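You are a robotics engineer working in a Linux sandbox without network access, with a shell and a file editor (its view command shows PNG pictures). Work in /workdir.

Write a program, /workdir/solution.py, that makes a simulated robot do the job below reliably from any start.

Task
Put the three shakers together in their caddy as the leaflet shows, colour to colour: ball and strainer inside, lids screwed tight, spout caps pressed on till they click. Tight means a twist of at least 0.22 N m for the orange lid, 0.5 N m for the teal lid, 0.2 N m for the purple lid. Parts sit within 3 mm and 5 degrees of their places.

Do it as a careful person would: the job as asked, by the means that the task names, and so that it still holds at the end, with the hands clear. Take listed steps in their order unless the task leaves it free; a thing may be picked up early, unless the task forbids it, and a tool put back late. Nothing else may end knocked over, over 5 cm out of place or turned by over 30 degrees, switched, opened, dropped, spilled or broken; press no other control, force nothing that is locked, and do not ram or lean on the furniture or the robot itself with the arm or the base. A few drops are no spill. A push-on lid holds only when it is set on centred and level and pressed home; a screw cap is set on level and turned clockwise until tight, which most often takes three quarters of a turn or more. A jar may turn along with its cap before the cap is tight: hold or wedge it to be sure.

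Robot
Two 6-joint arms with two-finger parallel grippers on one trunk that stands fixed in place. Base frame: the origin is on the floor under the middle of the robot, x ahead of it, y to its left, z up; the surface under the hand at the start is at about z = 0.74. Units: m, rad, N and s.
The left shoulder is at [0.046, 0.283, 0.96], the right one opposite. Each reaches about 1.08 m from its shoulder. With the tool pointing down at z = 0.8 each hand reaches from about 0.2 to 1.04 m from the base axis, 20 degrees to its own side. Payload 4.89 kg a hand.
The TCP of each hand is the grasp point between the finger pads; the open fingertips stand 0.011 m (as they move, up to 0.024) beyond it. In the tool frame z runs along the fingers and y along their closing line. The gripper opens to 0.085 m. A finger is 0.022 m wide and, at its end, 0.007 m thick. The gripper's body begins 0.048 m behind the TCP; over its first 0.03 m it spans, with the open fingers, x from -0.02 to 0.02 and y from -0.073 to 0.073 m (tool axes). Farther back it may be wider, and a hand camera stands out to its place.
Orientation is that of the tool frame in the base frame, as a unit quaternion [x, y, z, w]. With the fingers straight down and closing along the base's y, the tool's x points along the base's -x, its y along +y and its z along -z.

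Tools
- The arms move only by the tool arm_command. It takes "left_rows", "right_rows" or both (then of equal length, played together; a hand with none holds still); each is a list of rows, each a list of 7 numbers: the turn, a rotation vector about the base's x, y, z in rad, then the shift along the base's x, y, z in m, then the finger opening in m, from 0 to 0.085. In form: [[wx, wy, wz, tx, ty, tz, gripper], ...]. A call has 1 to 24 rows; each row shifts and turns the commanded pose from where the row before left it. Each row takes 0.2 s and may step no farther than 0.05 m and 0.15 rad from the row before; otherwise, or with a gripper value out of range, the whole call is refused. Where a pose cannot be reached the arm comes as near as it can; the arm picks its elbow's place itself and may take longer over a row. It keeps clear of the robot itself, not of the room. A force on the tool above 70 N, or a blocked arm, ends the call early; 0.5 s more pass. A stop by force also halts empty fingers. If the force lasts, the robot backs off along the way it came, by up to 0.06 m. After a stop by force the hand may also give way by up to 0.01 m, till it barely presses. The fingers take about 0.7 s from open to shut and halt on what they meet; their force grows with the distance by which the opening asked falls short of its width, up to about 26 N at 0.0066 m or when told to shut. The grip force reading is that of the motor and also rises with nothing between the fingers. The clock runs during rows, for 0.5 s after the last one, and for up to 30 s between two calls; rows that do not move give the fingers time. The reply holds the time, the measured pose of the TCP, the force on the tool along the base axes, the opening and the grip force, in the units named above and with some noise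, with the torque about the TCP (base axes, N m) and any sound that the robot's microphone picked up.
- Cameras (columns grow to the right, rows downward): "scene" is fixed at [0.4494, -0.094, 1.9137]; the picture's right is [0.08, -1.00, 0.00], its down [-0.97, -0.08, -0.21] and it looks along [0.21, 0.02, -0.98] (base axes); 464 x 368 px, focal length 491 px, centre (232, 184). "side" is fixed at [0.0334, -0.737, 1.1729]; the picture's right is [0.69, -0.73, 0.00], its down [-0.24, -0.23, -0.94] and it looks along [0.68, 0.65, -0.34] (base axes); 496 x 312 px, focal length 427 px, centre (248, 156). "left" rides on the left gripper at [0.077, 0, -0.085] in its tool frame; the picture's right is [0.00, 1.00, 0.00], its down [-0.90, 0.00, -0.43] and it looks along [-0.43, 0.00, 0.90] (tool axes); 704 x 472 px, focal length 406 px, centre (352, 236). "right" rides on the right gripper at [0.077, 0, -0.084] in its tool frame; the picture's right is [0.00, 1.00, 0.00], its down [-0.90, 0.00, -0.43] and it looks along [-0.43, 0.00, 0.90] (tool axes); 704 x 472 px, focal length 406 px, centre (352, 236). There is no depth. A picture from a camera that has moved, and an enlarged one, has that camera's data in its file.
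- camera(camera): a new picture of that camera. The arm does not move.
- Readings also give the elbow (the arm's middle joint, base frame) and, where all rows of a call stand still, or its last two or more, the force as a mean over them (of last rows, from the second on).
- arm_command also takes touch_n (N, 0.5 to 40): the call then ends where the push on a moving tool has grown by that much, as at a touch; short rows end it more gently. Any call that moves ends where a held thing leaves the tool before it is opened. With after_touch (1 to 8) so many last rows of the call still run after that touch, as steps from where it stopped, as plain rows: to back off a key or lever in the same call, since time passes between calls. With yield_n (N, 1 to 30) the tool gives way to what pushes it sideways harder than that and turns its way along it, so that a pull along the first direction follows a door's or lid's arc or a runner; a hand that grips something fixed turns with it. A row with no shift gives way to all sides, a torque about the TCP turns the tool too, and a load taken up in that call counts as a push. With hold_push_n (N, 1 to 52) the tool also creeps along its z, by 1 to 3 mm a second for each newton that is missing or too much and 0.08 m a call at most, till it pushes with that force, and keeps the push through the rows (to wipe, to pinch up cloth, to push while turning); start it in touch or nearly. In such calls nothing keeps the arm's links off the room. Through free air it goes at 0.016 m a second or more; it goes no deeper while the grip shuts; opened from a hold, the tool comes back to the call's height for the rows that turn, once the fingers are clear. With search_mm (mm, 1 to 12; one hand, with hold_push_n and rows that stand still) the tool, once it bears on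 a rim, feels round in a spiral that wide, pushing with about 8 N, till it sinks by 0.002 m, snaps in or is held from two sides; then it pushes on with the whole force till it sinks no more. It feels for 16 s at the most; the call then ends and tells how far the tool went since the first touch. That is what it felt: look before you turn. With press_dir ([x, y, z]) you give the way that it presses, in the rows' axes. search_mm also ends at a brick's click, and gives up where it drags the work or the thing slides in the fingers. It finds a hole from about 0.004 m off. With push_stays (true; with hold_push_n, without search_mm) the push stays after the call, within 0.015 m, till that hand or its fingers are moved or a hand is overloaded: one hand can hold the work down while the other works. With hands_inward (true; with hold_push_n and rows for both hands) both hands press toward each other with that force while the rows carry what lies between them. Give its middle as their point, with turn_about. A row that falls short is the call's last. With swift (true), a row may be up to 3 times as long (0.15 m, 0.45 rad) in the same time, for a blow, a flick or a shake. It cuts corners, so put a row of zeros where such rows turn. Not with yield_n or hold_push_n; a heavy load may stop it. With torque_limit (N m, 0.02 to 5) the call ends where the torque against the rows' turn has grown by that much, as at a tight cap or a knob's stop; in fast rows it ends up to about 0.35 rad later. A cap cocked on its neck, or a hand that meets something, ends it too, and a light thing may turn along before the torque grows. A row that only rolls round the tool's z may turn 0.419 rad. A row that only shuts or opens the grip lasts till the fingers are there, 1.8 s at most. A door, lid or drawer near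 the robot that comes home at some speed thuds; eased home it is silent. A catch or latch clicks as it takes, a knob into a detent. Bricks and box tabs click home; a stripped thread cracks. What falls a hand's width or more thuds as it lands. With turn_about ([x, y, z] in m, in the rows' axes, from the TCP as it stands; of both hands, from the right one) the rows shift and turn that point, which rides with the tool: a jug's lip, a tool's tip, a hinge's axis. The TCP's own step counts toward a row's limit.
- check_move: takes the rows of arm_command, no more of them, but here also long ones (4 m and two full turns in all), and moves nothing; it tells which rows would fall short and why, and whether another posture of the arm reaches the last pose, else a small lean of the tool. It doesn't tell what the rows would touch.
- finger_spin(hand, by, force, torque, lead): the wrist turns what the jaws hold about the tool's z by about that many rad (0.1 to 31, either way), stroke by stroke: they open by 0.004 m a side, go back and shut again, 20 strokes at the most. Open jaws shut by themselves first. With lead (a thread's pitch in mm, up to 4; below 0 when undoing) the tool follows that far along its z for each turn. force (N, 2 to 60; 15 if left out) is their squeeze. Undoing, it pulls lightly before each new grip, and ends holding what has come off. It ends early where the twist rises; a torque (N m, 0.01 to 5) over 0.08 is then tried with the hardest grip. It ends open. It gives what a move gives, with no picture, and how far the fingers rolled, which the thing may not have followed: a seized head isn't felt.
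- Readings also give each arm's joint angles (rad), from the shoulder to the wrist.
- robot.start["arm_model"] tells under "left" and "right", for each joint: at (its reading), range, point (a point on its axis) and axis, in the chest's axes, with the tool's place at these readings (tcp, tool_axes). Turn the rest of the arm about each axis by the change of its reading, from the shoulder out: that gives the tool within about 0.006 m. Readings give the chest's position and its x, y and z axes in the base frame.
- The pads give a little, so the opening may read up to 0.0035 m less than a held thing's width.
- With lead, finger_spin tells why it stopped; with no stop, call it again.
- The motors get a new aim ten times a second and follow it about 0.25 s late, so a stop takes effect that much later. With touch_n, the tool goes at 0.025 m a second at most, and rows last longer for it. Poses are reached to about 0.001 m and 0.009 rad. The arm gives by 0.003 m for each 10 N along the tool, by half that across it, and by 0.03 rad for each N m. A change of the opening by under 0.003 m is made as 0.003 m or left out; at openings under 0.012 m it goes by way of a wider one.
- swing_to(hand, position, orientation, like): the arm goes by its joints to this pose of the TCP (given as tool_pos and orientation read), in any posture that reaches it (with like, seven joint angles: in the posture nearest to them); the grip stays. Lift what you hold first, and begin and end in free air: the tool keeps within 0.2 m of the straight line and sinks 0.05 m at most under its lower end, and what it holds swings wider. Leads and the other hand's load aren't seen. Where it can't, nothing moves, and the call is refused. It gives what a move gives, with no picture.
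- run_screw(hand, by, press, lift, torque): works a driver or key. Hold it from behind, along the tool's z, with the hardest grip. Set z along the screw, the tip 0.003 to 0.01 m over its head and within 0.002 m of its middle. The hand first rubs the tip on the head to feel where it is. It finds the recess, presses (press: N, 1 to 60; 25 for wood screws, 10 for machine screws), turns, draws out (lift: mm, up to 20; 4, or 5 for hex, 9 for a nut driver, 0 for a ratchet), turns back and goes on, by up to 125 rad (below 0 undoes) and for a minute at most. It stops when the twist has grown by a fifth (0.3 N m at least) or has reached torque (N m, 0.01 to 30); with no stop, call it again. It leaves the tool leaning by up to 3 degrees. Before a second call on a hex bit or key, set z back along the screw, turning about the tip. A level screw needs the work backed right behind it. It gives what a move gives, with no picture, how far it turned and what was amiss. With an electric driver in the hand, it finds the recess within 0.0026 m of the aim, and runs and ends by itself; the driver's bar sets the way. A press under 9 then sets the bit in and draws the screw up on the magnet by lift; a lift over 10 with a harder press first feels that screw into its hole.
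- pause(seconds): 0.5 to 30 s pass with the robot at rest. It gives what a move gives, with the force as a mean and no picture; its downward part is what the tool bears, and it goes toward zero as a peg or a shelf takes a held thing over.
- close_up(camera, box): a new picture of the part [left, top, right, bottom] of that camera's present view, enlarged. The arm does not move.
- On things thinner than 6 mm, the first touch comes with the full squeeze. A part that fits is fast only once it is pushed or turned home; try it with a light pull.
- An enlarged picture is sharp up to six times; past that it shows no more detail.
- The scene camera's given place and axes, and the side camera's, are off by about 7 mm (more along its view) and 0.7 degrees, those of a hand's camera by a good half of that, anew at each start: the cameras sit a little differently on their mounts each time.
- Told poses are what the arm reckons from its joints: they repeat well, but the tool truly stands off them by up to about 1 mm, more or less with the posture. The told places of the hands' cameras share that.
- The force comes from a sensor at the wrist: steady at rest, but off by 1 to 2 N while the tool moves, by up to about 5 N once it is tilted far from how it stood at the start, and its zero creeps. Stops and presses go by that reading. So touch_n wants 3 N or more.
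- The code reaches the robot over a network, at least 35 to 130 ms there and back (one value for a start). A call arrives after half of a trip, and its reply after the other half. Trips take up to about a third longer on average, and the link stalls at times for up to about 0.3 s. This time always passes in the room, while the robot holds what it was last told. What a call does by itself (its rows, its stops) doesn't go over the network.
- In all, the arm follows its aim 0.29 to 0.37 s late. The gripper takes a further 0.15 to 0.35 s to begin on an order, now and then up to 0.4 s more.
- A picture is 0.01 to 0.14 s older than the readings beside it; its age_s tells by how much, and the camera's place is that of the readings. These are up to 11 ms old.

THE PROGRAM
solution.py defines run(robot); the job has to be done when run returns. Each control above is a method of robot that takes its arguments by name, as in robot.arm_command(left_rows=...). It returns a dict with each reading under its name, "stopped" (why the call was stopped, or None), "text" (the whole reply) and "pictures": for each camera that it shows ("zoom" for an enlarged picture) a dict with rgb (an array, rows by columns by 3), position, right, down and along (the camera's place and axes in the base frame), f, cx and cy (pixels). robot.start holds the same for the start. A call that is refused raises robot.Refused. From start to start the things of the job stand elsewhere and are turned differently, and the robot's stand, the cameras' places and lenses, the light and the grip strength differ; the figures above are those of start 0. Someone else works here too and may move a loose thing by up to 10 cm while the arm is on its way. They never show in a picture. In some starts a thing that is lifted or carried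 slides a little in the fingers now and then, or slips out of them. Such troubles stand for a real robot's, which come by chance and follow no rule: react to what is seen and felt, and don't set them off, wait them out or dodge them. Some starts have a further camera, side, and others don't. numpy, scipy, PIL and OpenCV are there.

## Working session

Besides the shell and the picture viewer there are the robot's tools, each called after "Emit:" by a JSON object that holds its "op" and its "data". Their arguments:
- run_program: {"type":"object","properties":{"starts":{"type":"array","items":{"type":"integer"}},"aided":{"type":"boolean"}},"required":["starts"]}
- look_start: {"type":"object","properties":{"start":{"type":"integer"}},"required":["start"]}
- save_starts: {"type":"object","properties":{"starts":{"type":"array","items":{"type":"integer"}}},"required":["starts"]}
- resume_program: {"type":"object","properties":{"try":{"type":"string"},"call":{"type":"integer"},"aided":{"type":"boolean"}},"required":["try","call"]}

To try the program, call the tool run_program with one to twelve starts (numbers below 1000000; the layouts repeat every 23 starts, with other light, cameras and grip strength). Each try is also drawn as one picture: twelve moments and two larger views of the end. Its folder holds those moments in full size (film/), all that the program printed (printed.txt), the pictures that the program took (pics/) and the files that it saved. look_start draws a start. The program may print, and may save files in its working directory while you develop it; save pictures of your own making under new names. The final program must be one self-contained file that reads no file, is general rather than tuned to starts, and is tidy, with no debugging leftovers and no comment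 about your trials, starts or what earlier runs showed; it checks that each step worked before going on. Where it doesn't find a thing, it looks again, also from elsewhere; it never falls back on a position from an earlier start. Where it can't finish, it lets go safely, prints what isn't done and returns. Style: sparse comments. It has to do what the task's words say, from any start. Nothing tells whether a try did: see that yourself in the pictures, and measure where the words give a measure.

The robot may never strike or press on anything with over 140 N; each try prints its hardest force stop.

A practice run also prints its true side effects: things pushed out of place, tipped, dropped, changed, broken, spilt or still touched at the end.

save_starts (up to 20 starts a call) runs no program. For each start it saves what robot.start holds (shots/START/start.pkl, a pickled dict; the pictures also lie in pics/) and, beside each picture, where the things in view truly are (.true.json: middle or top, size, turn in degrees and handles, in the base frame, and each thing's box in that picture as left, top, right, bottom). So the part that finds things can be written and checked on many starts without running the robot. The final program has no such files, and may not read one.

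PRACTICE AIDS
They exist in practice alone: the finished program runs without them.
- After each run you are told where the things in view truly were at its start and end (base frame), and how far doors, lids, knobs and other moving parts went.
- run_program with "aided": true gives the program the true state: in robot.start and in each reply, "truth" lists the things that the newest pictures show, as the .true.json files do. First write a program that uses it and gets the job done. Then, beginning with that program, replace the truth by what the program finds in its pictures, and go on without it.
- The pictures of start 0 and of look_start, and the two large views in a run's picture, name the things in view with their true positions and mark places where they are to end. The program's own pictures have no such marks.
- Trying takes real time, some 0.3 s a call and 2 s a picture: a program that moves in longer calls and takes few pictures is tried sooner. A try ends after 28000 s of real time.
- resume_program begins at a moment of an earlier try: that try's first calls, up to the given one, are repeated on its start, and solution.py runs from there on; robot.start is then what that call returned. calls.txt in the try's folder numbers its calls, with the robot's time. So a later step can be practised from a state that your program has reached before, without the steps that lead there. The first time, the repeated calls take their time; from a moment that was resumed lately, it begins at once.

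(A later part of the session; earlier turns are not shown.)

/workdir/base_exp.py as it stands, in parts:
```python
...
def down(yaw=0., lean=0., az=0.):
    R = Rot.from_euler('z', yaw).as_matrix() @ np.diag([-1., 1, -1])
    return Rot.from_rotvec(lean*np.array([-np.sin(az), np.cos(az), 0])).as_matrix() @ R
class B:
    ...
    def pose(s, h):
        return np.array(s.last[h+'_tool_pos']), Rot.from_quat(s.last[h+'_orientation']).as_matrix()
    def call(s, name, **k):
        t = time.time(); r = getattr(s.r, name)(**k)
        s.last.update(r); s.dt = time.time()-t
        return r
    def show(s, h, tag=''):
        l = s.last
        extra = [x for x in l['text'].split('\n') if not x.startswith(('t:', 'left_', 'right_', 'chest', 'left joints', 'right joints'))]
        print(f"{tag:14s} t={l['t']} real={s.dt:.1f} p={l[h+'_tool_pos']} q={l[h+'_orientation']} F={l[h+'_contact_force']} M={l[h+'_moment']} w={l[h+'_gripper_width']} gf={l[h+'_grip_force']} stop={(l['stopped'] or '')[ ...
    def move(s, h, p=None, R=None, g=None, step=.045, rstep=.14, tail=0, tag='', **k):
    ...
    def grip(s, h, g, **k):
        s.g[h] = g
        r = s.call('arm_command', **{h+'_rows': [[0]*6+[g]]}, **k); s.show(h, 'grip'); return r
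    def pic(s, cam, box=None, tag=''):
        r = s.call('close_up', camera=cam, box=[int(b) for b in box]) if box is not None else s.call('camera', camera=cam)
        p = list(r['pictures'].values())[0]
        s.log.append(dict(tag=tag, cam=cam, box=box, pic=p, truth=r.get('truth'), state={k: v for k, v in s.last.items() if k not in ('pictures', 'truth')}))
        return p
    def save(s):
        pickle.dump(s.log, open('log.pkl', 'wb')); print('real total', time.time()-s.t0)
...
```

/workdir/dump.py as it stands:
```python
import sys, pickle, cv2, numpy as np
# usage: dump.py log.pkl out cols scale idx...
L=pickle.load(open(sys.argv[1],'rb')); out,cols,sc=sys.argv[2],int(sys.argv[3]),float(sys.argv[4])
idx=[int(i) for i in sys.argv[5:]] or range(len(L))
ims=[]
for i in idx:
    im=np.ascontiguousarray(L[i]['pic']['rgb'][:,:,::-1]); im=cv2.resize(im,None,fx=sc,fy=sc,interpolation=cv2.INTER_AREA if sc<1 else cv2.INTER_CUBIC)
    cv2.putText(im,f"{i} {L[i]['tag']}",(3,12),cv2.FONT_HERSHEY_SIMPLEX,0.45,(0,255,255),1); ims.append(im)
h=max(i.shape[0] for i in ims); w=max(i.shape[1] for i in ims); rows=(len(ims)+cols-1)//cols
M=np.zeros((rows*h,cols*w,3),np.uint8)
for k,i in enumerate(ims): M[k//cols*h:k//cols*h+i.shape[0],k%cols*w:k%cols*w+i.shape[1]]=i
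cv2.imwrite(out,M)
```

```bash
cd /workdir; d=$(ls -d runs/* | tail -1); echo $d; sed -n '17,45p' $d/printed.txt | cut -c1-300; python3 dump.py $d/log.pkl tmp/a.png 3 0.7 $(python3 -c "
import pickle;L=pickle.load(open('$d/log.pkl','rb'));print(*[i for i,l in enumerate(L) if l['tag'] in ('ball dropped','strainer over cup','strainer on cup','strainer placed','lid over cup','lid on cup')])"); tail -32 $d/calls.txt | tr '\n' ';'
```

```text
runs/006_start2
move           t=28.1 real=1.2 p=[0.5834, -0.1517, 0.9296] q=[-0.001, 1.0, -0.001, 0.0] F=[-0.4, 0.1, -0.3] M=[-0.04, -0.07, -0.03] w=0.0296 gf=41.2 stop= []
move           t=29.2 real=0.9 p=[0.5828, -0.1526, 0.9003] q=[0.0, 1.0, 0.0, 0.0] F=[0.2, 0.4, 0.1] M=[-0.05, 0.02, -0.05] w=0.0296 gf=40.8 stop= []
move           t=30.5 real=0.8 p=[0.5829, -0.1526, 0.8908] q=[0.0, 1.0, 0.0, 0.0] F=[0.2, 0.5, 0.7] M=[-0.04, 0.04, -0.04] w=0.0296 gf=41.2 stop= []
grip           t=31.8 real=0.9 p=[0.5829, -0.1527, 0.8908] q=[0.0, 1.0, 0.004, 0.001] F=[0.4, 0.0, 0.1] M=[0.0, 0.05, -0.02] w=0.0384 gf=0.0 stop= ['heard: thud']
move           t=33.0 real=0.6 p=[0.5828, -0.1525, 0.95] q=[0.0, 1.0, 0.0, 0.001] F=[-0.2, 0.1, -0.6] M=[0.02, -0.03, -0.04] w=0.0384 gf=0.0 stop= []
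   TRUTH [([0.583, -0.153, 0.773], -105.0, 3, [0.757, 0.789]), ([0.709, -0.412, 0.763], -115.0, 0, [0.748, 0.778]), ([0.63, -0.415, 0.763], 120.0, 0, [0.748, 0.778])]
move           t=35.0 real=0.9 p=[0.5501, -0.3999, 0.9999] q=[0.0, 1.0, 0.002, 0.001] F=[0.2, 0.3, -0.1] M=[-0.05, 0.05, -0.02] w=0.0384 gf=0.1 stop= []
move           t=37.3 real=1.2 p=[0.5255, 0.0476, 0.8594] q=[0.0, 1.0, 0.0, -0.003] F=[-0.3, 0.0, 0.0] M=[-0.02, -0.04, 0.0] w=0.026 gf=0.1 stop= []
move           t=38.6 real=0.8 p=[0.5244, 0.0467, 0.7842] q=[0.0, 1.0, 0.003, 0.003] F=[0.1, 0.2, 0.2] M=[-0.04, 0.04, 0.01] w=0.026 gf=0.0 stop= []
grip           t=40.2 real=1.3 p=[0.5244, 0.0467, 0.7843] q=[0.0, 1.0, 0.003, 0.003] F=[0.0, 0.2, 0.4] M=[-0.04, 0.01, 0.0] w=0.0127 gf=40.7 stop= []
move           t=41.8 real=1.2 p=[0.5253, 0.0471, 0.9295] q=[0.0, 1.0, -0.001, 0.0] F=[0.0, 0.3, 0.0] M=[-0.05, 0.02, -0.01] w=0.0127 gf=41.1 stop= []
move           t=43.6 real=1.3 p=[0.5831, -0.1526, 0.9301] q=[0.0, 1.0, -0.001, 0.0] F=[-0.4, 0.5, 0.5] M=[-0.1, -0.04, -0.01] w=0.0127 gf=41.2 stop= []
move           t=44.7 real=0.9 p=[0.5832, -0.1521, 0.9124] q=[0.0, 1.0, -0.001, 0.0] F=[0.1, 0.1, -0.2] M=[-0.03, 0.01, 0.01] w=0.0127 gf=40.7 stop= []
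move           t=46.7 real=1.9 p=[0.5833, -0.1519, 0.892] q=[0.0, 1.0, -0.001, 0.001] F=[0.0, -0.4, 1.5] M=[0.02, -0.04, 0.0] w=0.0127 gf=40.5 stop=stopped in row 7 (left hand): the force on the tool changed by as much as was asked; the c []
grip           t=48.0 real=0.9 p=[0.5833, -0.1519, 0.892] q=[0.0, 1.0, -0.001, 0.0] F=[-0.2, 0.0, 0.1] M=[-0.03, -0.02, 0.0] w=0.0264 gf=0.0 stop= []
move           t=49.1 real=0.5 p=[0.5826, -0.1525, 0.95] q=[0.0, 1.0, 0.002, -0.002] F=[-0.5, 0.0, -0.2] M=[-0.01, -0.05, -0.01] w=0.0264 gf=0.1 stop= []
   TRUTH [([0.584, -0.152, 0.867], -55.0, 0, [0.856, 0.878]), ([0.42, -0.027, 0.751], -173.0, 0, [0.74, 0.762]), ([0.512, 0.154, 0.759], 110.0, 0, [0.748, 0.77])]
move           t=52.0 real=1.2 p=[0.4999, 0.2, 1.0005] q=[0.0, 1.0, 0.0, 0.002] F=[0.0, 0.0, 0.3] M=[-0.03, 0.0, 0.0] w=0.0264 gf=0.1 stop= []
move           t=54.1 real=1.0 p=[0.7651, -0.5202, 0.8798] q=[-0.001, 1.0, 0.001, -0.003] F=[-0.3, -0.3, 0.1] M=[0.05, -0.04, 0.0] w=0.0808 gf=0.0 stop= []
move           t=55.7 real=0.9 p=[0.7663, -0.5201, 0.7642] q=[-0.001, 1.0, 0.0, 0.002] F=[-0.3, -0.2, 0.2] M=[0.02, -0.03, 0.0] w=0.0804 gf=0.0 stop= []
grip           t=58.0 real=1.4 p=[0.7664, -0.5202, 0.7644] q=[0.001, 1.0, 0.0, 0.002] F=[-0.1, -0.3, 0.3] M=[0.06, 0.0, -0.01] w=0.0608 gf=40.9 stop= []
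move           t=59.5 real=1.2 p=[0.7659, -0.52, 0.9301] q=[0.001, 1.0, 0.0, 0.002] F=[-0.4, 0.2, -0.5] M=[-0.01, -0.06, -0.03] w=0.0608 gf=40.7 stop= []
move           t=62.3 real=2.2 p=[0.583, -0.1518, 0.9298] q=[0.001, 1.0, -0.002, -0.001] F=[0.2, -0.4, -0.1] M=[0.05, 0.03, -0.02] w=0.0608 gf=40.4 stop= []
move           t=63.5 real=1.0 p=[0.583, -0.1522, 0.908] q=[0.001, 1.0, -0.001, -0.001] F=[-0.5, 0.0, 0.3] M=[0.02, -0.07, 0.0] w=0.0608 gf=40.5 stop= []
move           t=65.7 real=1.7 p=[0.5832, -0.1519, 0.8826] q=[0.001, 1.0, -0.001, -0.001] F=[-0.8, -0.1, 1.1] M=[0.02, -0.09, -0.03] w=0.0608 gf=40.7 stop=stopped in row 8 (right hand): the force on the tool changed by as much as was asked; the  []
   TRUTH [([0.583, -0.152, 0.881], -145.0, 0, [0.858, 0.903])]
turn           t=67.6 real=2.0 p=[0.5843, -0.1527, 0.8822] q=[0.137, 0.991, 0.001, 0.003] F=[0.4, -1.1, 6.2] M=[-0.05, -0.15, -0.01] w=0.0608 gf=41.0 stop= []
   TRUTH [([0.584, -0.153, 0.88], -160.0, 0, [0.858, 0.903])]
[('shaker caddy', -91.0, [0.584, -0.152, 0.766]), ('teal shaker cup', 146.0, [0.585, -0.153, 0.809])]
42 46.8 s camera;43 48.0 s arm_command;44 49.1 s arm_command;45 49.2 s camera;46 49.2 s camera;47 52.0 s arm_command;48 54.1 s arm_command;49 55.7 s arm_command;50 55.8 s camera;51 58.0 s arm_command;52 59.5 s arm_command;53 59.6 s camera;54 62.3 s arm_command;55 63.5 s arm_command;56 63.5 s camera;57 65.7 s arm_command;58 65.7 s camera;59 65.8 s camera;60 67.6 s arm_command;61 67.7 s camera;62 69.4 s arm_command;63 70.9 s arm_command;64 72.7 s arm_command;65 72.8 s camera;66 74.5 s arm_command;67 76.0 s arm_command;68 77.6 s arm_command;69 77.7 s camera;70 79.2 s arm_command;71 80.8 s arm_command;72 82.5 s arm_command;73 82.6 s camera;
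```

View /workdir/tmp/a.png

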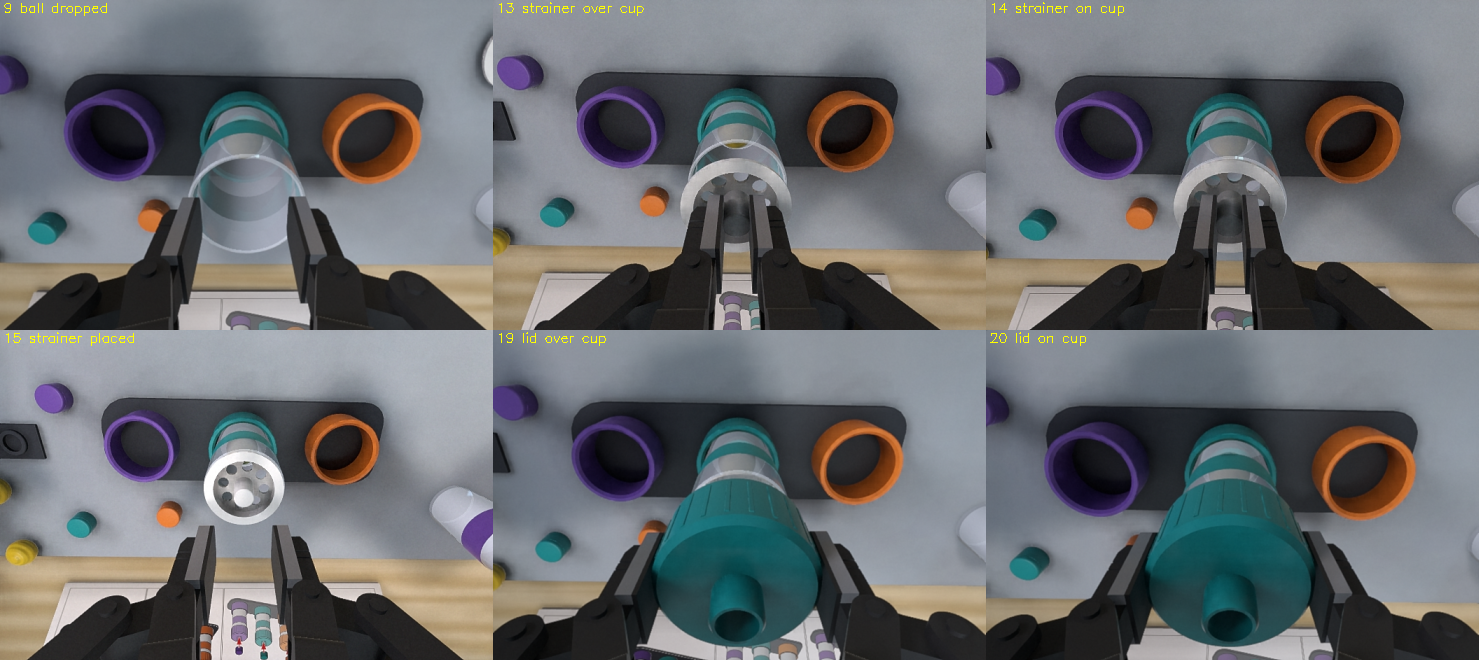

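```bash
cd /workdir; cp base_exp.py solution.py; cat >> solution.py <<'E'
def run(robot):
    b = B(robot); h = 'right'; b.g[h] = 0
    b.call('pause', seconds=.5); b.show(h)
    def tr():
        b.pic('scene', tag='truth'); print('   TRUTH', [(t['name'], t['centre'], t['yaw'], t['tilt']) for t in b.last['truth'] if t['name'] in ('teal lid', 'teal shaker cup', 'shaker caddy')])
    for s in range(3):
        b.grip(h, .07)
        p, R = b.pose(h)
        b.move(h, None, Rot.from_euler('z', 2.8).as_matrix() @ R, rstep=.41)
        b.grip(h, 0)
        for k in range(4):
            p, R = b.pose(h)
            r = b.move(h, None, Rot.from_euler('z', -.7).as_matrix() @ R, hold_push_n=6, torque_limit=.6, tail=2, tag='turn')
            if r['stopped']: print(r['stopped'])
            tr()
    b.save()
E
```

```text
(no output)
```

Emit:
{"op": "resume_program", "data": {"try": "runs/006_start2", "call": 72, "aided": true}}

```text
start 2: the program ran to its end; ended at 129 s after 34 calls; force stops 0; side effects: sh lid1 is still touched; picture: runs/007_start2/film.png
truly, at the start (base frame, m): shaker caddy middle [0.584, -0.152, 0.766], turned -91.0 degrees; orange shaker cup middle [0.584, 0.24, 0.803], turned 74.0 degrees; mixing ball middle [0.518, -0.389, 0.763], turned -104.0 degrees; white strainer middle [0.525, 0.047, 0.759], turned -55.0 degrees; teal shaker cup middle [0.672, 0.253, 0.803], turned 156.0 degrees; mixing ball middle [0.709, -0.412, 0.763], turned -115.0 degrees; white strainer middle [0.42, -0.027, 0.751], turned -173.0 degrees; purple shaker cup middle [0.658, 0.088, 0.803], turned -53.0 degrees; mixing ball middle [0.63, -0.415, 0.763], turned 120.0 degrees; white strainer middle [0.512, 0.154, 0.759], turned 110.0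 degrees; orange lid middle [0.657, -0.49, 0.77], turned -154.0 degrees; orange spout cap middle [0.664, -0.235, 0.757], turned 87.0 degrees; teal lid middle [0.766, -0.52, 0.762], turned -144.0 degrees; teal spout cap middle [0.676, -0.337, 0.757], turned -128.0 degrees; purple lid middle [0.493, -0.661, 0.762], turned -176.0 degrees; purple spout cap middle [0.538, -0.327, 0.757], turned -169.0 degrees
truly, at the end (base frame, m): shaker caddy middle [0.584, -0.152, 0.766], turned -92.0 degrees; orange shaker cup middle [0.584, 0.24, 0.803], turned 74.0 degrees; mixing ball middle [0.58, -0.15, 0.773], turned 129.0 degrees; white strainer middle [0.583, -0.153, 0.867], turned 178.0 degrees; teal shaker cup middle [0.583, -0.153, 0.809], turned 29.0 degrees; mixing ball middle [0.709, -0.412, 0.763], turned -115.0 degrees; white strainer middle [0.42, -0.027, 0.751], turned -173.0 degrees; purple shaker cup middle [0.658, 0.088, 0.803], turned -53.0 degrees; mixing ball middle [0.63, -0.415, 0.763], turned 120.0 degrees; white strainer middle [0.512, 0.154, 0.759], turned 110.0 degrees; orange lid middle [0.657, -0.49, 0.77], turned -154.0 degrees; orange spout cap middle [0.664, -0.235, 0.757], turned 87.0 degrees; teal lid middle [0.583, -0.153, 0.875], turned -66.0 degrees; teal spout cap middle [0.676, -0.337, 0.757], turned -128.0 degrees; purple lid middle [0.493, -0.661, 0.762], turned -176.0 degrees; purple spout cap middle [0.538, -0.327, 0.757], turned -169.0 degrees
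, -0.152, 0.809], 120.0, 0), ('teal lid', [0.584, -0.153, 0.876], 175.0, 0)]
turn           t=111.2 real=3.1 p=[0.5839, -0.152, 0.8726] q=[0.866, 0.499, 0.001, 0.002] F=[0.7, -0.5, 5.3] M=[-0.01, -0.17, 0.01] w=0.0604 gf=40.9 stop= []
   TRUTH [('shaker caddy', [0.584, -0.152, 0.766], -91.0, 0), ('teal shaker cup', [0.584, -0.152, 0.809], 118.0, 0), ('teal lid', [0.584, -0.153, 0.876], 135.0, 0)]
turn           t=113.5 real=3.4 p=[0.584, -0.152, 0.8722] q=[0.985, 0.173, 0.0, 0.003] F=[-0.1, -0.1, 5.9] M=[0.02, -0.19, 0.02] w=0.0604 gf=40.6 stop= []
   TRUTH [('shaker caddy', [0.584, -0.152, 0.766], -91.0, 0), ('teal shaker cup', [0.584, -0.152, 0.809], 116.0, 0), ('teal lid', [0.584, -0.152, 0.876], 95.0, 0)]
grip           t=115.3 real=1.5 p=[0.584, -0.152, 0.8723] q=[0.985, 0.173, 0.0, 0.003] F=[-0.4, -0.4, -0.4] M=[0.05, -0.07, 0.0] w=0.0699 gf=0.1 stop= []
move           t=117.5 real=1.0 p=[0.5829, -0.1526, 0.8691] q=[-0.004, 1.0, 0.003, 0.001] F=[-0.3, -0.1, -0.2] M=[0.01, -0.05, -0.01] w=0.0699 gf=0.0 stop= []
grip           t=119.8 real=2.1 p=[0.5829, -0.1526, 0.8695] q=[-0.004, 1.0, 0.003, 0.001] F=[-0.1, 0.2, -0.5] M=[-0.03, -0.02, -0.01] w=0.0608 gf=40.4 stop= []
turn           t=121.9 real=3.0 p=[0.5838, -0.1519, 0.8688] q=[0.34, 0.941, 0.001, 0.001] F=[-1.5, -0.1, 4.8] M=[0.1, -0.07, 0.01] w=0.0608 gf=40.5 stop= []
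   TRUTH [('shaker caddy', [0.584, -0.152, 0.766], -91.0, 0), ('teal shaker cup', [0.585, -0.153, 0.809], 112.0, 0), ('teal lid', [0.585, -0.153, 0.875], 55.0, 0)]
turn           t=124.5 real=3.4 p=[0.5836, -0.152, 0.8684] q=[0.642, 0.767, 0.001, 0.002] F=[0.4, -0.6, 6.7] M=[0.0, 0.0, -0.03] w=0.0608 gf=39.8 stop= []
   TRUTH [('shaker caddy', [0.584, -0.152, 0.766], -91.0, 0), ('teal shaker cup', [0.584, -0.153, 0.809], 109.0, 0), ('teal lid', [0.584, -0.153, 0.875], 14.0, 0)]
turn           t=126.7 real=3.1 p=[0.5838, -0.1523, 0.8684] q=[0.866, 0.501, 0.0, 0.0] F=[-1.1, 0.4, 6.0] M=[0.19, 0.0, 0.0] w=0.0608 gf=40.0 stop= []
   TRUTH [('shaker caddy', [0.584, -0.152, 0.766], -92.0, 0), ('teal shaker cup', [0.584, -0.153, 0.809], 69.0, 0), ('teal lid', [0.584, -0.153, 0.875], -26.0, 0)]
turn           t=128.9 real=3.0 p=[0.5836, -0.1523, 0.8684] q=[0.985, 0.174, -0.001, 0.001] F=[-0.5, -0.8, 4.8] M=[0.06, -0.03, 0.01] w=0.0608 gf=40.5 stop= []
   TRUTH [('shaker caddy', [0.584, -0.152, 0.766], -92.0, 0), ('teal shaker cup', [0.583, -0.153, 0.809], 29.0, 0), ('teal lid', [0.583, -0.153, 0.875], -66.0, 0)]
real total 57.63173961639404
```

```bash
cd /workdir; d=$(ls -d runs/* | tail -1); echo $d; cat $d/printed.txt | cut -c1-260
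```

```text
runs/007_start2
               t=83.6 real=1.2 p=[0.5838, -0.1525, 0.8807] q=[0.985, 0.172, -0.002, 0.001] F=[-1.0, -0.6, 7.4] M=[0.06, 0.05, 0.01] w=0.0608 gf=40.1 stop= []
grip           t=85.3 real=1.5 p=[0.5837, -0.1526, 0.8808] q=[0.985, 0.172, -0.002, 0.001] F=[-0.4, -0.6, 0.1] M=[0.1, -0.05, 0.01] w=0.0709 gf=0.2 stop= []
move           t=87.5 real=1.2 p=[0.5829, -0.1522, 0.878] q=[-0.003, 1.0, 0.002, 0.002] F=[-0.2, 0.0, 0.4] M=[0.0, -0.04, 0.0] w=0.0709 gf=0.0 stop= []
grip           t=89.5 real=2.1 p=[0.5829, -0.1523, 0.8782] q=[-0.004, 1.0, 0.002, 0.002] F=[-0.4, 0.0, 0.4] M=[0.0, -0.07, 0.0] w=0.0604 gf=40.9 stop= []
turn           t=91.6 real=2.9 p=[0.5834, -0.1521, 0.8777] q=[0.341, 0.94, 0.004, 0.002] F=[-1.5, 0.8, 6.2] M=[0.04, -0.05, 0.02] w=0.0604 gf=41.1 stop= []
   TRUTH [('shaker caddy', [0.584, -0.152, 0.766], -91.0, 0), ('teal shaker cup', [0.585, -0.153, 0.809], 134.0, 0), ('teal lid', [0.585, -0.153, 0.878], 15.0, 0)]
turn           t=93.8 real=3.3 p=[0.5837, -0.1524, 0.8775] q=[0.643, 0.766, 0.004, 0.002] F=[-0.8, 1.4, 6.7] M=[0.08, -0.05, 0.0] w=0.0604 gf=41.2 stop= []
   TRUTH [('shaker caddy', [0.584, -0.152, 0.766], -91.0, 0), ('teal shaker cup', [0.585, -0.153, 0.809], 132.0, 0), ('teal lid', [0.584, -0.154, 0.878], -25.0, 0)]
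turn           t=96.1 real=2.8 p=[0.5841, -0.1523, 0.877] q=[0.866, 0.499, 0.001, 0.003] F=[1.0, -0.9, 5.1] M=[-0.05, -0.1, 0.02] w=0.0604 gf=40.8 stop= []
   TRUTH [('shaker caddy', [0.584, -0.152, 0.766], -91.0, 0), ('teal shaker cup', [0.584, -0.153, 0.809], 130.0, 0), ('teal lid', [0.584, -0.153, 0.878], -65.0, 0)]
turn           t=98.3 real=3.2 p=[0.5836, -0.1528, 0.8766] q=[0.985, 0.173, 0.001, 0.003] F=[0.2, -1.7, 5.5] M=[-0.11, 0.06, 0.0] w=0.0604 gf=40.4 stop= []
   TRUTH [('shaker caddy', [0.584, -0.152, 0.766], -91.0, 0), ('teal shaker cup', [0.583, -0.154, 0.809], 127.0, 0), ('teal lid', [0.583, -0.154, 0.877], -105.0, 0)]
grip           t=100.1 real=1.6 p=[0.5836, -0.1528, 0.8767] q=[0.985, 0.173, 0.001, 0.003] F=[-0.4, -0.4, -0.6] M=[0.06, -0.06, -0.01] w=0.0705 gf=0.1 stop= []
move           t=102.2 real=1.0 p=[0.5827, -0.1527, 0.8738] q=[-0.002, 1.0, 0.003, 0.001] F=[-0.2, -0.2, 0.0] M=[0.03, -0.04, 0.0] w=0.0705 gf=0.1 stop= []
grip           t=104.5 real=1.8 p=[0.5828, -0.1524, 0.8741] q=[-0.001, 1.0, 0.003, 0.001] F=[0.0, -0.3, -0.1] M=[0.11, -0.02, -0.01] w=0.0604 gf=40.4 stop= []
turn           t=106.6 real=2.9 p=[0.5834, -0.152, 0.8733] q=[0.339, 0.941, 0.003, 0.001] F=[-1.3, -0.2, 6.4] M=[0.01, -0.04, 0.0] w=0.0604 gf=40.3 stop= []
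   TRUTH [('shaker caddy', [0.584, -0.152, 0.766], -91.0, 0), ('teal shaker cup', [0.584, -0.152, 0.809], 122.0, 0), ('teal lid', [0.584, -0.152, 0.877], -145.0, 0)]
turn           t=109.0 real=2.7 p=[0.5837, -0.152, 0.8729] q=[0.644, 0.765, 0.003, 0.002] F=[0.6, 1.6, 5.5] M=[0.18, -0.3, -0.02] w=0.0604 gf=40.3 stop= []
   TRUTH [('shaker caddy', [0.584, -0.152, 0.766], -91.0, 0), ('teal shaker cup', [0.584, -0.152, 0.809], 120.0, 0), ('teal lid', [0.584, -0.153, 0.876], 175.0, 0)]
turn           t=111.2 real=3.1 p=[0.5839, -0.152, 0.8726] q=[0.866, 0.499, 0.001, 0.002] F=[0.7, -0.5, 5.3] M=[-0.01, -0.17, 0.01] w=0.0604 gf=40.9 stop= []
   TRUTH [('shaker caddy', [0.584, -0.152, 0.766], -91.0, 0), ('teal shaker cup', [0.584, -0.152, 0.809], 118.0, 0), ('teal lid', [0.584, -0.153, 0.876], 135.0, 0)]
turn           t=113.5 real=3.4 p=[0.584, -0.152, 0.8722] q=[0.985, 0.173, 0.0, 0.003] F=[-0.1, -0.1, 5.9] M=[0.02, -0.19, 0.02] w=0.0604 gf=40.6 stop= []
   TRUTH [('shaker caddy', [0.584, -0.152, 0.766], -91.0, 0), ('teal shaker cup', [0.584, -0.152, 0.809], 116.0, 0), ('teal lid', [0.584, -0.152, 0.876], 95.0, 0)]
grip           t=115.3 real=1.5 p=[0.584, -0.152, 0.8723] q=[0.985, 0.173, 0.0, 0.003] F=[-0.4, -0.4, -0.4] M=[0.05, -0.07, 0.0] w=0.0699 gf=0.1 stop= []
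move           t=117.5 real=1.0 p=[0.5829, -0.1526, 0.8691] q=[-0.004, 1.0, 0.003, 0.001] F=[-0.3, -0.1, -0.2] M=[0.01, -0.05, -0.01] w=0.0699 gf=0.0 stop= []
grip           t=119.8 real=2.1 p=[0.5829, -0.1526, 0.8695] q=[-0.004, 1.0, 0.003, 0.001] F=[-0.1, 0.2, -0.5] M=[-0.03, -0.02, -0.01] w=0.0608 gf=40.4 stop= []
turn           t=121.9 real=3.0 p=[0.5838, -0.1519, 0.8688] q=[0.34, 0.941, 0.001, 0.001] F=[-1.5, -0.1, 4.8] M=[0.1, -0.07, 0.01] w=0.0608 gf=40.5 stop= []
   TRUTH [('shaker caddy', [0.584, -0.152, 0.766], -91.0, 0), ('teal shaker cup', [0.585, -0.153, 0.809], 112.0, 0), ('teal lid', [0.585, -0.153, 0.875], 55.0, 0)]
turn           t=124.5 real=3.4 p=[0.5836, -0.152, 0.8684] q=[0.642, 0.767, 0.001, 0.002] F=[0.4, -0.6, 6.7] M=[0.0, 0.0, -0.03] w=0.0608 gf=39.8 stop= []
   TRUTH [('shaker caddy', [0.584, -0.152, 0.766], -91.0, 0), ('teal shaker cup', [0.584, -0.153, 0.809], 109.0, 0), ('teal lid', [0.584, -0.153, 0.875], 14.0, 0)]
turn           t=126.7 real=3.1 p=[0.5838, -0.1523, 0.8684] q=[0.866, 0.501, 0.0, 0.0] F=[-1.1, 0.4, 6.0] M=[0.19, 0.0, 0.0] w=0.0608 gf=40.0 stop= []
   TRUTH [('shaker caddy', [0.584, -0.152, 0.766], -92.0, 0), ('teal shaker cup', [0.584, -0.153, 0.809], 69.0, 0), ('teal lid', [0.584, -0.153, 0.875], -26.0, 0)]
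turn           t=128.9 real=3.0 p=[0.5836, -0.1523, 0.8684] q=[0.985, 0.174, -0.001, 0.001] F=[-0.5, -0.8, 4.8] M=[0.06, -0.03, 0.01] w=0.0608 gf=40.5 stop= []
   TRUTH [('shaker caddy', [0.584, -0.152, 0.766], -92.0, 0), ('teal shaker cup', [0.583, -0.153, 0.809], 29.0, 0), ('teal lid', [0.583, -0.153, 0.875], -66.0, 0)]
real total 57.63173961639404
```

```bash
cd /workdir; cp base_exp.py solution.py; cat >> solution.py <<'E'
def run(robot):
    b = B(robot); h = 'right'; b.g[h] = 0
    b.call('pause', seconds=.5); b.show(h)
    def tr():
        b.pic('scene', tag='truth'); print('   TRUTH', [(t['name'], t['centre'], t['yaw'], t['tilt']) for t in b.last['truth'] if t['name'] in ('teal lid', 'teal shaker cup', 'shaker caddy')])
    W = np.array([.5835, -.1525, 0])
    b.grip(h, .07)
    b.move(h, W+[0, 0, .93], down(.45), rstep=.14)
    b.move(h, W+[0, 0, .877], tail=1)
    R = down(0, -np.radians(55), 0); z = R[:, 2]; print(z)
    P = W + [0, 0, .815] - z*.008
    b.move('left', P - z*.14+[0, 0, .05], R, g=.068)
    b.move('left', P - z*.06, R, tail=1); print(b.last['left_joint angles'])
    b.pic('left', tag='before'); b.pic('right', tag='before'); b.pic('side', box=[150, 60, 400, 250], tag='before')
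    b.move('left', P, R, touch_n=5, step=.01)
    b.grip('left', 0); b.pic('left', tag='hold'); b.pic('right', tag='hold'); b.pic('side', box=[150, 60, 400, 250], tag='hold'); b.pic('scene', box=[100, 100, 300, 300], tag='hold')
    b.grip(h, 0)
    b.call('pause', seconds=1); b.show(h); b.show('left'); tr()
    for k in range(16):
        r = b.call('arm_command', right_rows=[[0, 0, -.06, 0, 0, 0, 0]]+[[0]*7]*4); b.show(h, 'turn'); print('      left M', b.last['left_moment'], b.last['left_contact_force'])
        if k % 2: tr()
    b.save()
E
```

```text
(no output)
```

Emit:
{"op": "resume_program", "data": {"try": "runs/007_start2", "call": 104, "aided": true}}

```text
start 2: the program ran to its end; ended at 178 s after 42 calls; force stops 0; side effects: sh cup1 is still touched; sh lid1 is still touched; picture: runs/008_start2/film.png
truly, at the start (base frame, m): shaker caddy middle [0.584, -0.152, 0.766], turned -91.0 degrees; orange shaker cup middle [0.584, 0.24, 0.803], turned 74.0 degrees; mixing ball middle [0.518, -0.389, 0.763], turned -104.0 degrees; white strainer middle [0.525, 0.047, 0.759], turned -55.0 degrees; teal shaker cup middle [0.672, 0.253, 0.803], turned 156.0 degrees; mixing ball middle [0.709, -0.412, 0.763], turned -115.0 degrees; white strainer middle [0.42, -0.027, 0.751], turned -173.0 degrees; purple shaker cup middle [0.658, 0.088, 0.803], turned -53.0 degrees; mixing ball middle [0.63, -0.415, 0.763], turned 120.0 degrees; white strainer middle [0.512, 0.154, 0.759], turned 110.0 degrees; orange lid middle [0.657, -0.49, 0.77], turned -154.0 degrees; orange spout cap middle [0.664, -0.235, 0.757], turned 87.0 degrees; teal lid middle [0.766, -0.52, 0.762], turned -144.0 degrees; teal spout cap middle [0.676, -0.337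, 0.757], turned -128.0 degrees; purple lid middle [0.493, -0.661, 0.762], turned -176.0 degrees; purple spout cap middle [0.538, -0.327, 0.757], turned -169.0 degrees
truly, at the end (base frame, m): shaker caddy middle [0.584, -0.153, 0.766], turned -92.0 degrees; orange shaker cup middle [0.584, 0.24, 0.803], turned 74.0 degrees; mixing ball middle [0.586, -0.148, 0.773], turned 141.0 degrees; white strainer middle [0.584, -0.153, 0.867], turned -167.0 degrees; teal shaker cup middle [0.583, -0.153, 0.809], turned 43.0 degrees; mixing ball middle [0.709, -0.412, 0.763], turned -115.0 degrees; white strainer middle [0.42, -0.027, 0.751], turned -173.0 degrees; purple shaker cup middle [0.658, 0.088, 0.803], turned -53.0 degrees; mixing ball middle [0.63, -0.415, 0.763], turned 120.0 degrees; white strainer middle [0.512, 0.154, 0.759], turned 110.0 degrees; orange lid middle [0.657, -0.49, 0.77], turned -154.0 degrees; orange spout cap middle [0.664, -0.235, 0.757], turned 87.0 degrees; teal lid middle [0.584, -0.153, 0.875], turned -78.0 degrees; purple lid middle [0.493, -0.661, 0.762], turned -176.0 degrees; purple spout cap middle [0.538, -0.327, 0.757], turned -169.0 degrees; shaker board middle [0.599, -0.153, 0.744], turned -91.0 degrees
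 caddy', [0.584, -0.152, 0.766], -92.0, 0), ('teal shaker cup', [0.584, -0.153, 0.809], 68.0, 0), ('teal lid', [0.584, -0.153, 0.875], -52.0, 0)]
turn           t=165.0 real=3.2 p=[0.584, -0.153, 0.8772] q=[0.026, 1.0, -0.001, 0.003] F=[-1.1, -4.3, 0.0] M=[-0.04, -0.4, 1.39] w=0.0604 gf=40.4 stop= []
      left M [-0.4, 0.45, -1.62] [1.0, 6.5, 0.7]
turn           t=166.7 real=2.5 p=[0.5836, -0.1531, 0.8772] q=[0.051, 0.999, -0.001, 0.001] F=[-1.6, -4.7, 0.0] M=[0.07, 0.02, 1.56] w=0.0604 gf=40.7 stop= []
      left M [-0.49, 0.25, -1.86] [2.9, 7.1, 0.6]
   TRUTH [('shaker caddy', [0.584, -0.152, 0.766], -92.0, 0), ('teal shaker cup', [0.583, -0.153, 0.809], 64.0, 0), ('teal lid', [0.583, -0.153, 0.875], -57.0, 0)]
turn           t=168.5 real=2.6 p=[0.5827, -0.1526, 0.877] q=[0.085, 0.996, -0.002, 0.0] F=[-5.9, -2.5, 1.4] M=[-0.03, 0.01, 1.12] w=0.0604 gf=40.8 stop= []
      left M [-0.32, 0.35, -1.44] [7.4, 5.2, 0.6]
turn           t=170.3 real=2.7 p=[0.5833, -0.1534, 0.8771] q=[0.121, 0.993, 0.0, -0.001] F=[-2.3, -2.5, -0.3] M=[-0.11, -0.23, 0.95] w=0.0604 gf=40.7 stop= []
      left M [-0.24, 0.48, -1.27] [3.2, 5.2, 0.8]
   TRUTH [('shaker caddy', [0.584, -0.152, 0.766], -92.0, 0), ('teal shaker cup', [0.583, -0.153, 0.809], 56.0, 0), ('teal lid', [0.583, -0.153, 0.875], -65.0, 0)]
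turn           t=172.1 real=2.7 p=[0.5832, -0.1524, 0.8773] q=[0.15, 0.989, -0.003, -0.002] F=[-4.0, -3.4, -0.1] M=[0.11, 0.01, 0.9] w=0.0604 gf=40.4 stop= []
      left M [-0.3, 0.35, -1.17] [5.3, 5.1, 0.5]
turn           t=173.8 real=2.6 p=[0.5837, -0.1529, 0.8772] q=[0.185, 0.983, -0.001, 0.0] F=[-2.0, -2.3, -0.2] M=[-0.09, 0.05, 0.63] w=0.0604 gf=40.2 stop= []
      left M [-0.14, 0.18, -0.92] [3.0, 4.7, 0.8]
   TRUTH [('shaker caddy', [0.584, -0.152, 0.766], -92.0, 0), ('teal shaker cup', [0.583, -0.153, 0.809], 48.0, 0), ('teal lid', [0.584, -0.153, 0.875], -73.0, 0)]
turn           t=175.7 real=2.8 p=[0.5834, -0.1524, 0.8773] q=[0.211, 0.978, -0.003, -0.002] F=[-2.5, -3.3, -0.1] M=[-0.02, 0.03, 0.92] w=0.0604 gf=40.7 stop= []
      left M [-0.21, 0.2, -1.21] [3.7, 5.7, 0.7]
turn           t=177.4 real=2.5 p=[0.5836, -0.1529, 0.8773] q=[0.233, 0.972, -0.002, -0.003] F=[-2.9, -2.9, -0.1] M=[-0.13, 0.06, 1.3] w=0.0604 gf=40.6 stop= []
      left M [-0.16, 0.3, -1.57] [4.6, 5.7, 0.8]
   TRUTH [('shaker caddy', [0.584, -0.153, 0.766], -92.0, 0), ('teal shaker cup', [0.583, -0.153, 0.809], 43.0, 1), ('teal lid', [0.584, -0.153, 0.875], -78.0, 1)]
real total 72.68629574775696
```

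```bash
cd /workdir; d=$(ls -d runs/* | tail -1); echo $d; cat $d/printed.txt | cut -c1-300; tail -3 runs/007_start2/calls.txt;  python3 dump.py $d/log.pkl tmp/a.png 3 0.8 0 1 2 3 4 5 6
```

```text
runs/008_start2
               t=127.9 real=1.0 p=[0.5838, -0.1524, 0.8684] q=[0.866, 0.501, 0.0, 0.001] F=[-0.9, 0.5, 6.7] M=[0.14, -0.01, 0.0] w=0.0608 gf=40.4 stop= []
grip           t=129.6 real=1.3 p=[0.5838, -0.1523, 0.8685] q=[0.866, 0.501, 0.0, 0.001] F=[-0.3, -0.7, -0.5] M=[0.11, -0.04, -0.01] w=0.0705 gf=0.0 stop= []
move           t=134.2 real=2.1 p=[0.5828, -0.1524, 0.9264] q=[-0.223, 0.975, 0.002, 0.001] F=[-0.3, -0.3, -1.0] M=[0.06, -0.05, -0.02] w=0.0705 gf=0.0 stop= []
move           t=135.5 real=0.9 p=[0.5837, -0.152, 0.877] q=[-0.222, 0.975, 0.002, 0.0] F=[-0.3, -0.5, 0.1] M=[0.09, -0.07, 0.01] w=0.0705 gf=0.0 stop= []
[ 0.8192  0.     -0.5736]
move           t=137.9 real=1.4 p=[0.462, -0.1521, 0.95] q=[0.0, 0.888, 0.001, 0.459] F=[1.1, 2.8, 1.0] M=[-0.24, 0.22, -0.3] w=0.0684 gf=0.0 stop= []
move           t=139.4 real=0.7 p=[0.5277, -0.1527, 0.8537] q=[0.0, 0.886, -0.001, 0.463] F=[1.5, 2.8, 1.2] M=[-0.24, 0.27, -0.29] w=0.0684 gf=0.0 stop= []
[0.918, 0.836, 0.0, 1.686, 3.241, 2.281, 0.641]
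move           t=142.8 real=1.7 p=[0.5772, -0.1532, 0.8197] q=[0.0, 0.886, -0.001, 0.463] F=[1.4, 2.9, 0.9] M=[-0.25, 0.24, -0.31] w=0.0684 gf=0.2 stop= []
grip           t=145.0 real=2.2 p=[0.5772, -0.1532, 0.8199] q=[0.0, 0.886, 0.0, 0.463] F=[1.6, 2.3, 0.9] M=[-0.2, 0.23, -0.25] w=0.0517 gf=40.4 stop= []
grip           t=147.3 real=2.8 p=[0.5836, -0.1525, 0.8773] q=[-0.222, 0.975, 0.001, 0.0] F=[-0.2, -0.5, 0.0] M=[0.11, -0.02, 0.01] w=0.0604 gf=40.5 stop= []
               t=148.9 real=2.3 p=[0.5836, -0.1525, 0.8773] q=[-0.222, 0.975, 0.001, 0.0] F=[-0.5, -0.3, -0.1] M=[0.04, -0.06, 0.0] w=0.0604 gf=41.1 stop= []
               t=148.9 real=2.3 p=[0.5772, -0.1532, 0.8199] q=[0.0, 0.886, -0.001, 0.463] F=[1.5, 2.9, 1.1] M=[-0.25, 0.26, -0.32] w=0.0517 gf=41.1 stop= []
   TRUTH [('shaker caddy', [0.584, -0.152, 0.766], -92.0, 0), ('teal shaker cup', [0.584, -0.153, 0.809], 69.0, 0), ('teal lid', [0.584, -0.153, 0.875], -26.0, 0)]
turn           t=150.7 real=3.1 p=[0.5837, -0.153, 0.8773] q=[-0.198, 0.98, 0.001, 0.0] F=[-0.5, -0.9, 0.2] M=[0.06, -0.05, 0.24] w=0.0604 gf=40.4 stop= []
      left M [-0.24, 0.27, -0.56] [1.3, 3.6, 1.0]
turn           t=152.5 real=2.8 p=[0.5837, -0.153, 0.8773] q=[-0.17, 0.985, 0.001, 0.0] F=[-0.7, -0.7, 0.2] M=[-0.01, -0.08, 0.36] w=0.0604 gf=40.5 stop= []
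      left M [-0.23, 0.29, -0.68] [1.6, 3.6, 1.2]
   TRUTH [('shaker caddy', [0.584, -0.152, 0.766], -92.0, 0), ('teal shaker cup', [0.584, -0.153, 0.809], 69.0, 0), ('teal lid', [0.584, -0.153, 0.875], -32.0, 0)]
turn           t=154.3 real=3.1 p=[0.5837, -0.1531, 0.8773] q=[-0.141, 0.99, 0.001, 0.0] F=[-0.6, -0.9, -0.1] M=[0.04, -0.05, 0.48] w=0.0604 gf=40.7 stop= []
      left M [-0.26, 0.28, -0.79] [1.9, 3.5, 1.0]
turn           t=156.1 real=3.0 p=[0.5837, -0.1532, 0.8772] q=[-0.113, 0.994, 0.001, 0.001] F=[-0.7, -1.5, 0.9] M=[0.08, -0.04, 0.55] w=0.0604 gf=40.8 stop= []
      left M [-0.37, 0.24, -0.85] [1.8, 3.8, 1.1]
   TRUTH [('shaker caddy', [0.584, -0.152, 0.766], -92.0, 0), ('teal shaker cup', [0.584, -0.153, 0.809], 68.0, 0), ('teal lid', [0.584, -0.153, 0.875], -38.0, 0)]
turn           t=157.8 real=3.5 p=[0.5838, -0.153, 0.8772] q=[-0.083, 0.997, 0.0, 0.001] F=[-0.4, -4.3, 3.2] M=[0.7, 0.46, 0.37] w=0.0604 gf=40.7 stop= []
      left M [-1.01, -0.18, -0.54] [1.4, 6.5, 1.2]
turn           t=159.6 real=3.4 p=[0.5838, -0.153, 0.8772] q=[-0.052, 0.999, 0.0, 0.002] F=[0.5, -2.3, 0.6] M=[-0.13, -0.14, 0.26] w=0.0604 gf=40.5 stop= []
      left M [-0.22, 0.33, -0.55] [1.1, 5.0, 0.8]
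   TRUTH [('shaker caddy', [0.584, -0.152, 0.766], -92.0, 0), ('teal shaker cup', [0.584, -0.153, 0.809], 68.0, 0), ('teal lid', [0.584, -0.153, 0.875], -45.0, 0)]
turn           t=161.4 real=3.4 p=[0.5838, -0.1532, 0.8772] q=[-0.026, 1.0, 0.001, 0.002] F=[-0.9, -2.5, 0.2] M=[0.3, 0.33, 0.59] w=0.0604 gf=40.2 stop= []
      left M [-0.65, -0.05, -0.84] [2.8, 4.6, 0.8]
turn           t=163.2 real=3.4 p=[0.5839, -0.1531, 0.8771] q=[0.005, 1.0, 0.001, 0.003] F=[0.3, -3.3, 1.0] M=[0.06, -0.09, 0.37] w=0.0604 gf=40.2 stop= []
      left M [-0.29, 0.23, -0.59] [0.8, 4.8, 0.8]
   TRUTH [('shaker caddy', [0.584, -0.152, 0.766], -92.0, 0), ('teal shaker cup', [0.584, -0.153, 0.809], 68.0, 0), ('teal lid', [0.584, -0.153, 0.875], -52.0, 0)]
turn           t=165.0 real=3.2 p=[0.584, -0.153, 0.8772] q=[0.026, 1.0, -0.001, 0.003] F=[-1.1, -4.3, 0.0] M=[-0.04, -0.4, 1.39] w=0.0604 gf=40.4 stop= []
      left M [-0.4, 0.45, -1.62] [1.0, 6.5, 0.7]
turn           t=166.7 real=2.5 p=[0.5836, -0.1531, 0.8772] q=[0.051, 0.999, -0.001, 0.001] F=[-1.6, -4.7, 0.0] M=[0.07, 0.02, 1.56] w=0.0604 gf=40.7 stop= []
      left M [-0.49, 0.25, -1.86] [2.9, 7.1, 0.6]
   TRUTH [('shaker caddy', [0.584, -0.152, 0.766], -92.0, 0), ('teal shaker cup', [0.583, -0.153, 0.809], 64.0, 0), ('teal lid', [0.583, -0.153, 0.875], -57.0, 0)]
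turn           t=168.5 real=2.6 p=[0.5827, -0.1526, 0.877] q=[0.085, 0.996, -0.002, 0.0] F=[-5.9, -2.5, 1.4] M=[-0.03, 0.01, 1.12] w=0.0604 gf=40.8 stop= []
      left M [-0.32, 0.35, -1.44] [7.4, 5.2, 0.6]
turn           t=170.3 real=2.7 p=[0.5833, -0.1534, 0.8771] q=[0.121, 0.993, 0.0, -0.001] F=[-2.3, -2.5, -0.3] M=[-0.11, -0.23, 0.95] w=0.0604 gf=40.7 stop= []
      left M [-0.24, 0.48, -1.27] [3.2, 5.2, 0.8]
   TRUTH [('shaker caddy', [0.584, -0.152, 0.766], -92.0, 0), ('teal shaker cup', [0.583, -0.153, 0.809], 56.0, 0), ('teal lid', [0.583, -0.153, 0.875], -65.0, 0)]
turn           t=172.1 real=2.7 p=[0.5832, -0.1524, 0.8773] q=[0.15, 0.989, -0.003, -0.002] F=[-4.0, -3.4, -0.1] M=[0.11, 0.01, 0.9] w=0.0604 gf=40.4 stop= []
      left M [-0.3, 0.35, -1.17] [5.3, 5.1, 0.5]
turn           t=173.8 real=2.6 p=[0.5837, -0.1529, 0.8772] q=[0.185, 0.983, -0.001, 0.0] F=[-2.0, -2.3, -0.2] M=[-0.09, 0.05, 0.63] w=0.0604 gf=40.2 stop= []
      left M [-0.14, 0.18, -0.92] [3.0, 4.7, 0.8]
   TRUTH [('shaker caddy', [0.584, -0.152, 0.766], -92.0, 0), ('teal shaker cup', [0.583, -0.153, 0.809], 48.0, 0), ('teal lid', [0.584, -0.153, 0.875], -73.0, 0)]
turn           t=175.7 real=2.8 p=[0.5834, -0.1524, 0.8773] q=[0.211, 0.978, -0.003, -0.002] F=[-2.5, -3.3, -0.1] M=[-0.02, 0.03, 0.92] w=0.0604 gf=40.7 stop= []
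      left M [-0.21, 0.2, -1.21] [3.7, 5.7, 0.7]
turn           t=177.4 real=2.5 p=[0.5836, -0.1529, 0.8773] q=[0.233, 0.972, -0.002, -0.003] F=[-2.9, -2.9, -0.1] M=[-0.13, 0.06, 1.3] w=0.0604 gf=40.6 stop= []
      left M [-0.16, 0.3, -1.57] [4.6, 5.7, 0.8]
   TRUTH [('shaker caddy', [0.584, -0.153, 0.766], -92.0, 0), ('teal shaker cup', [0.583, -0.153, 0.809], 43.0, 1), ('teal lid', [0.584, -0.153, 0.875], -78.0, 1)]
real total 72.68629574775696
104 126.8 s camera
105 128.9 s arm_command
106 129.0 s camera
```

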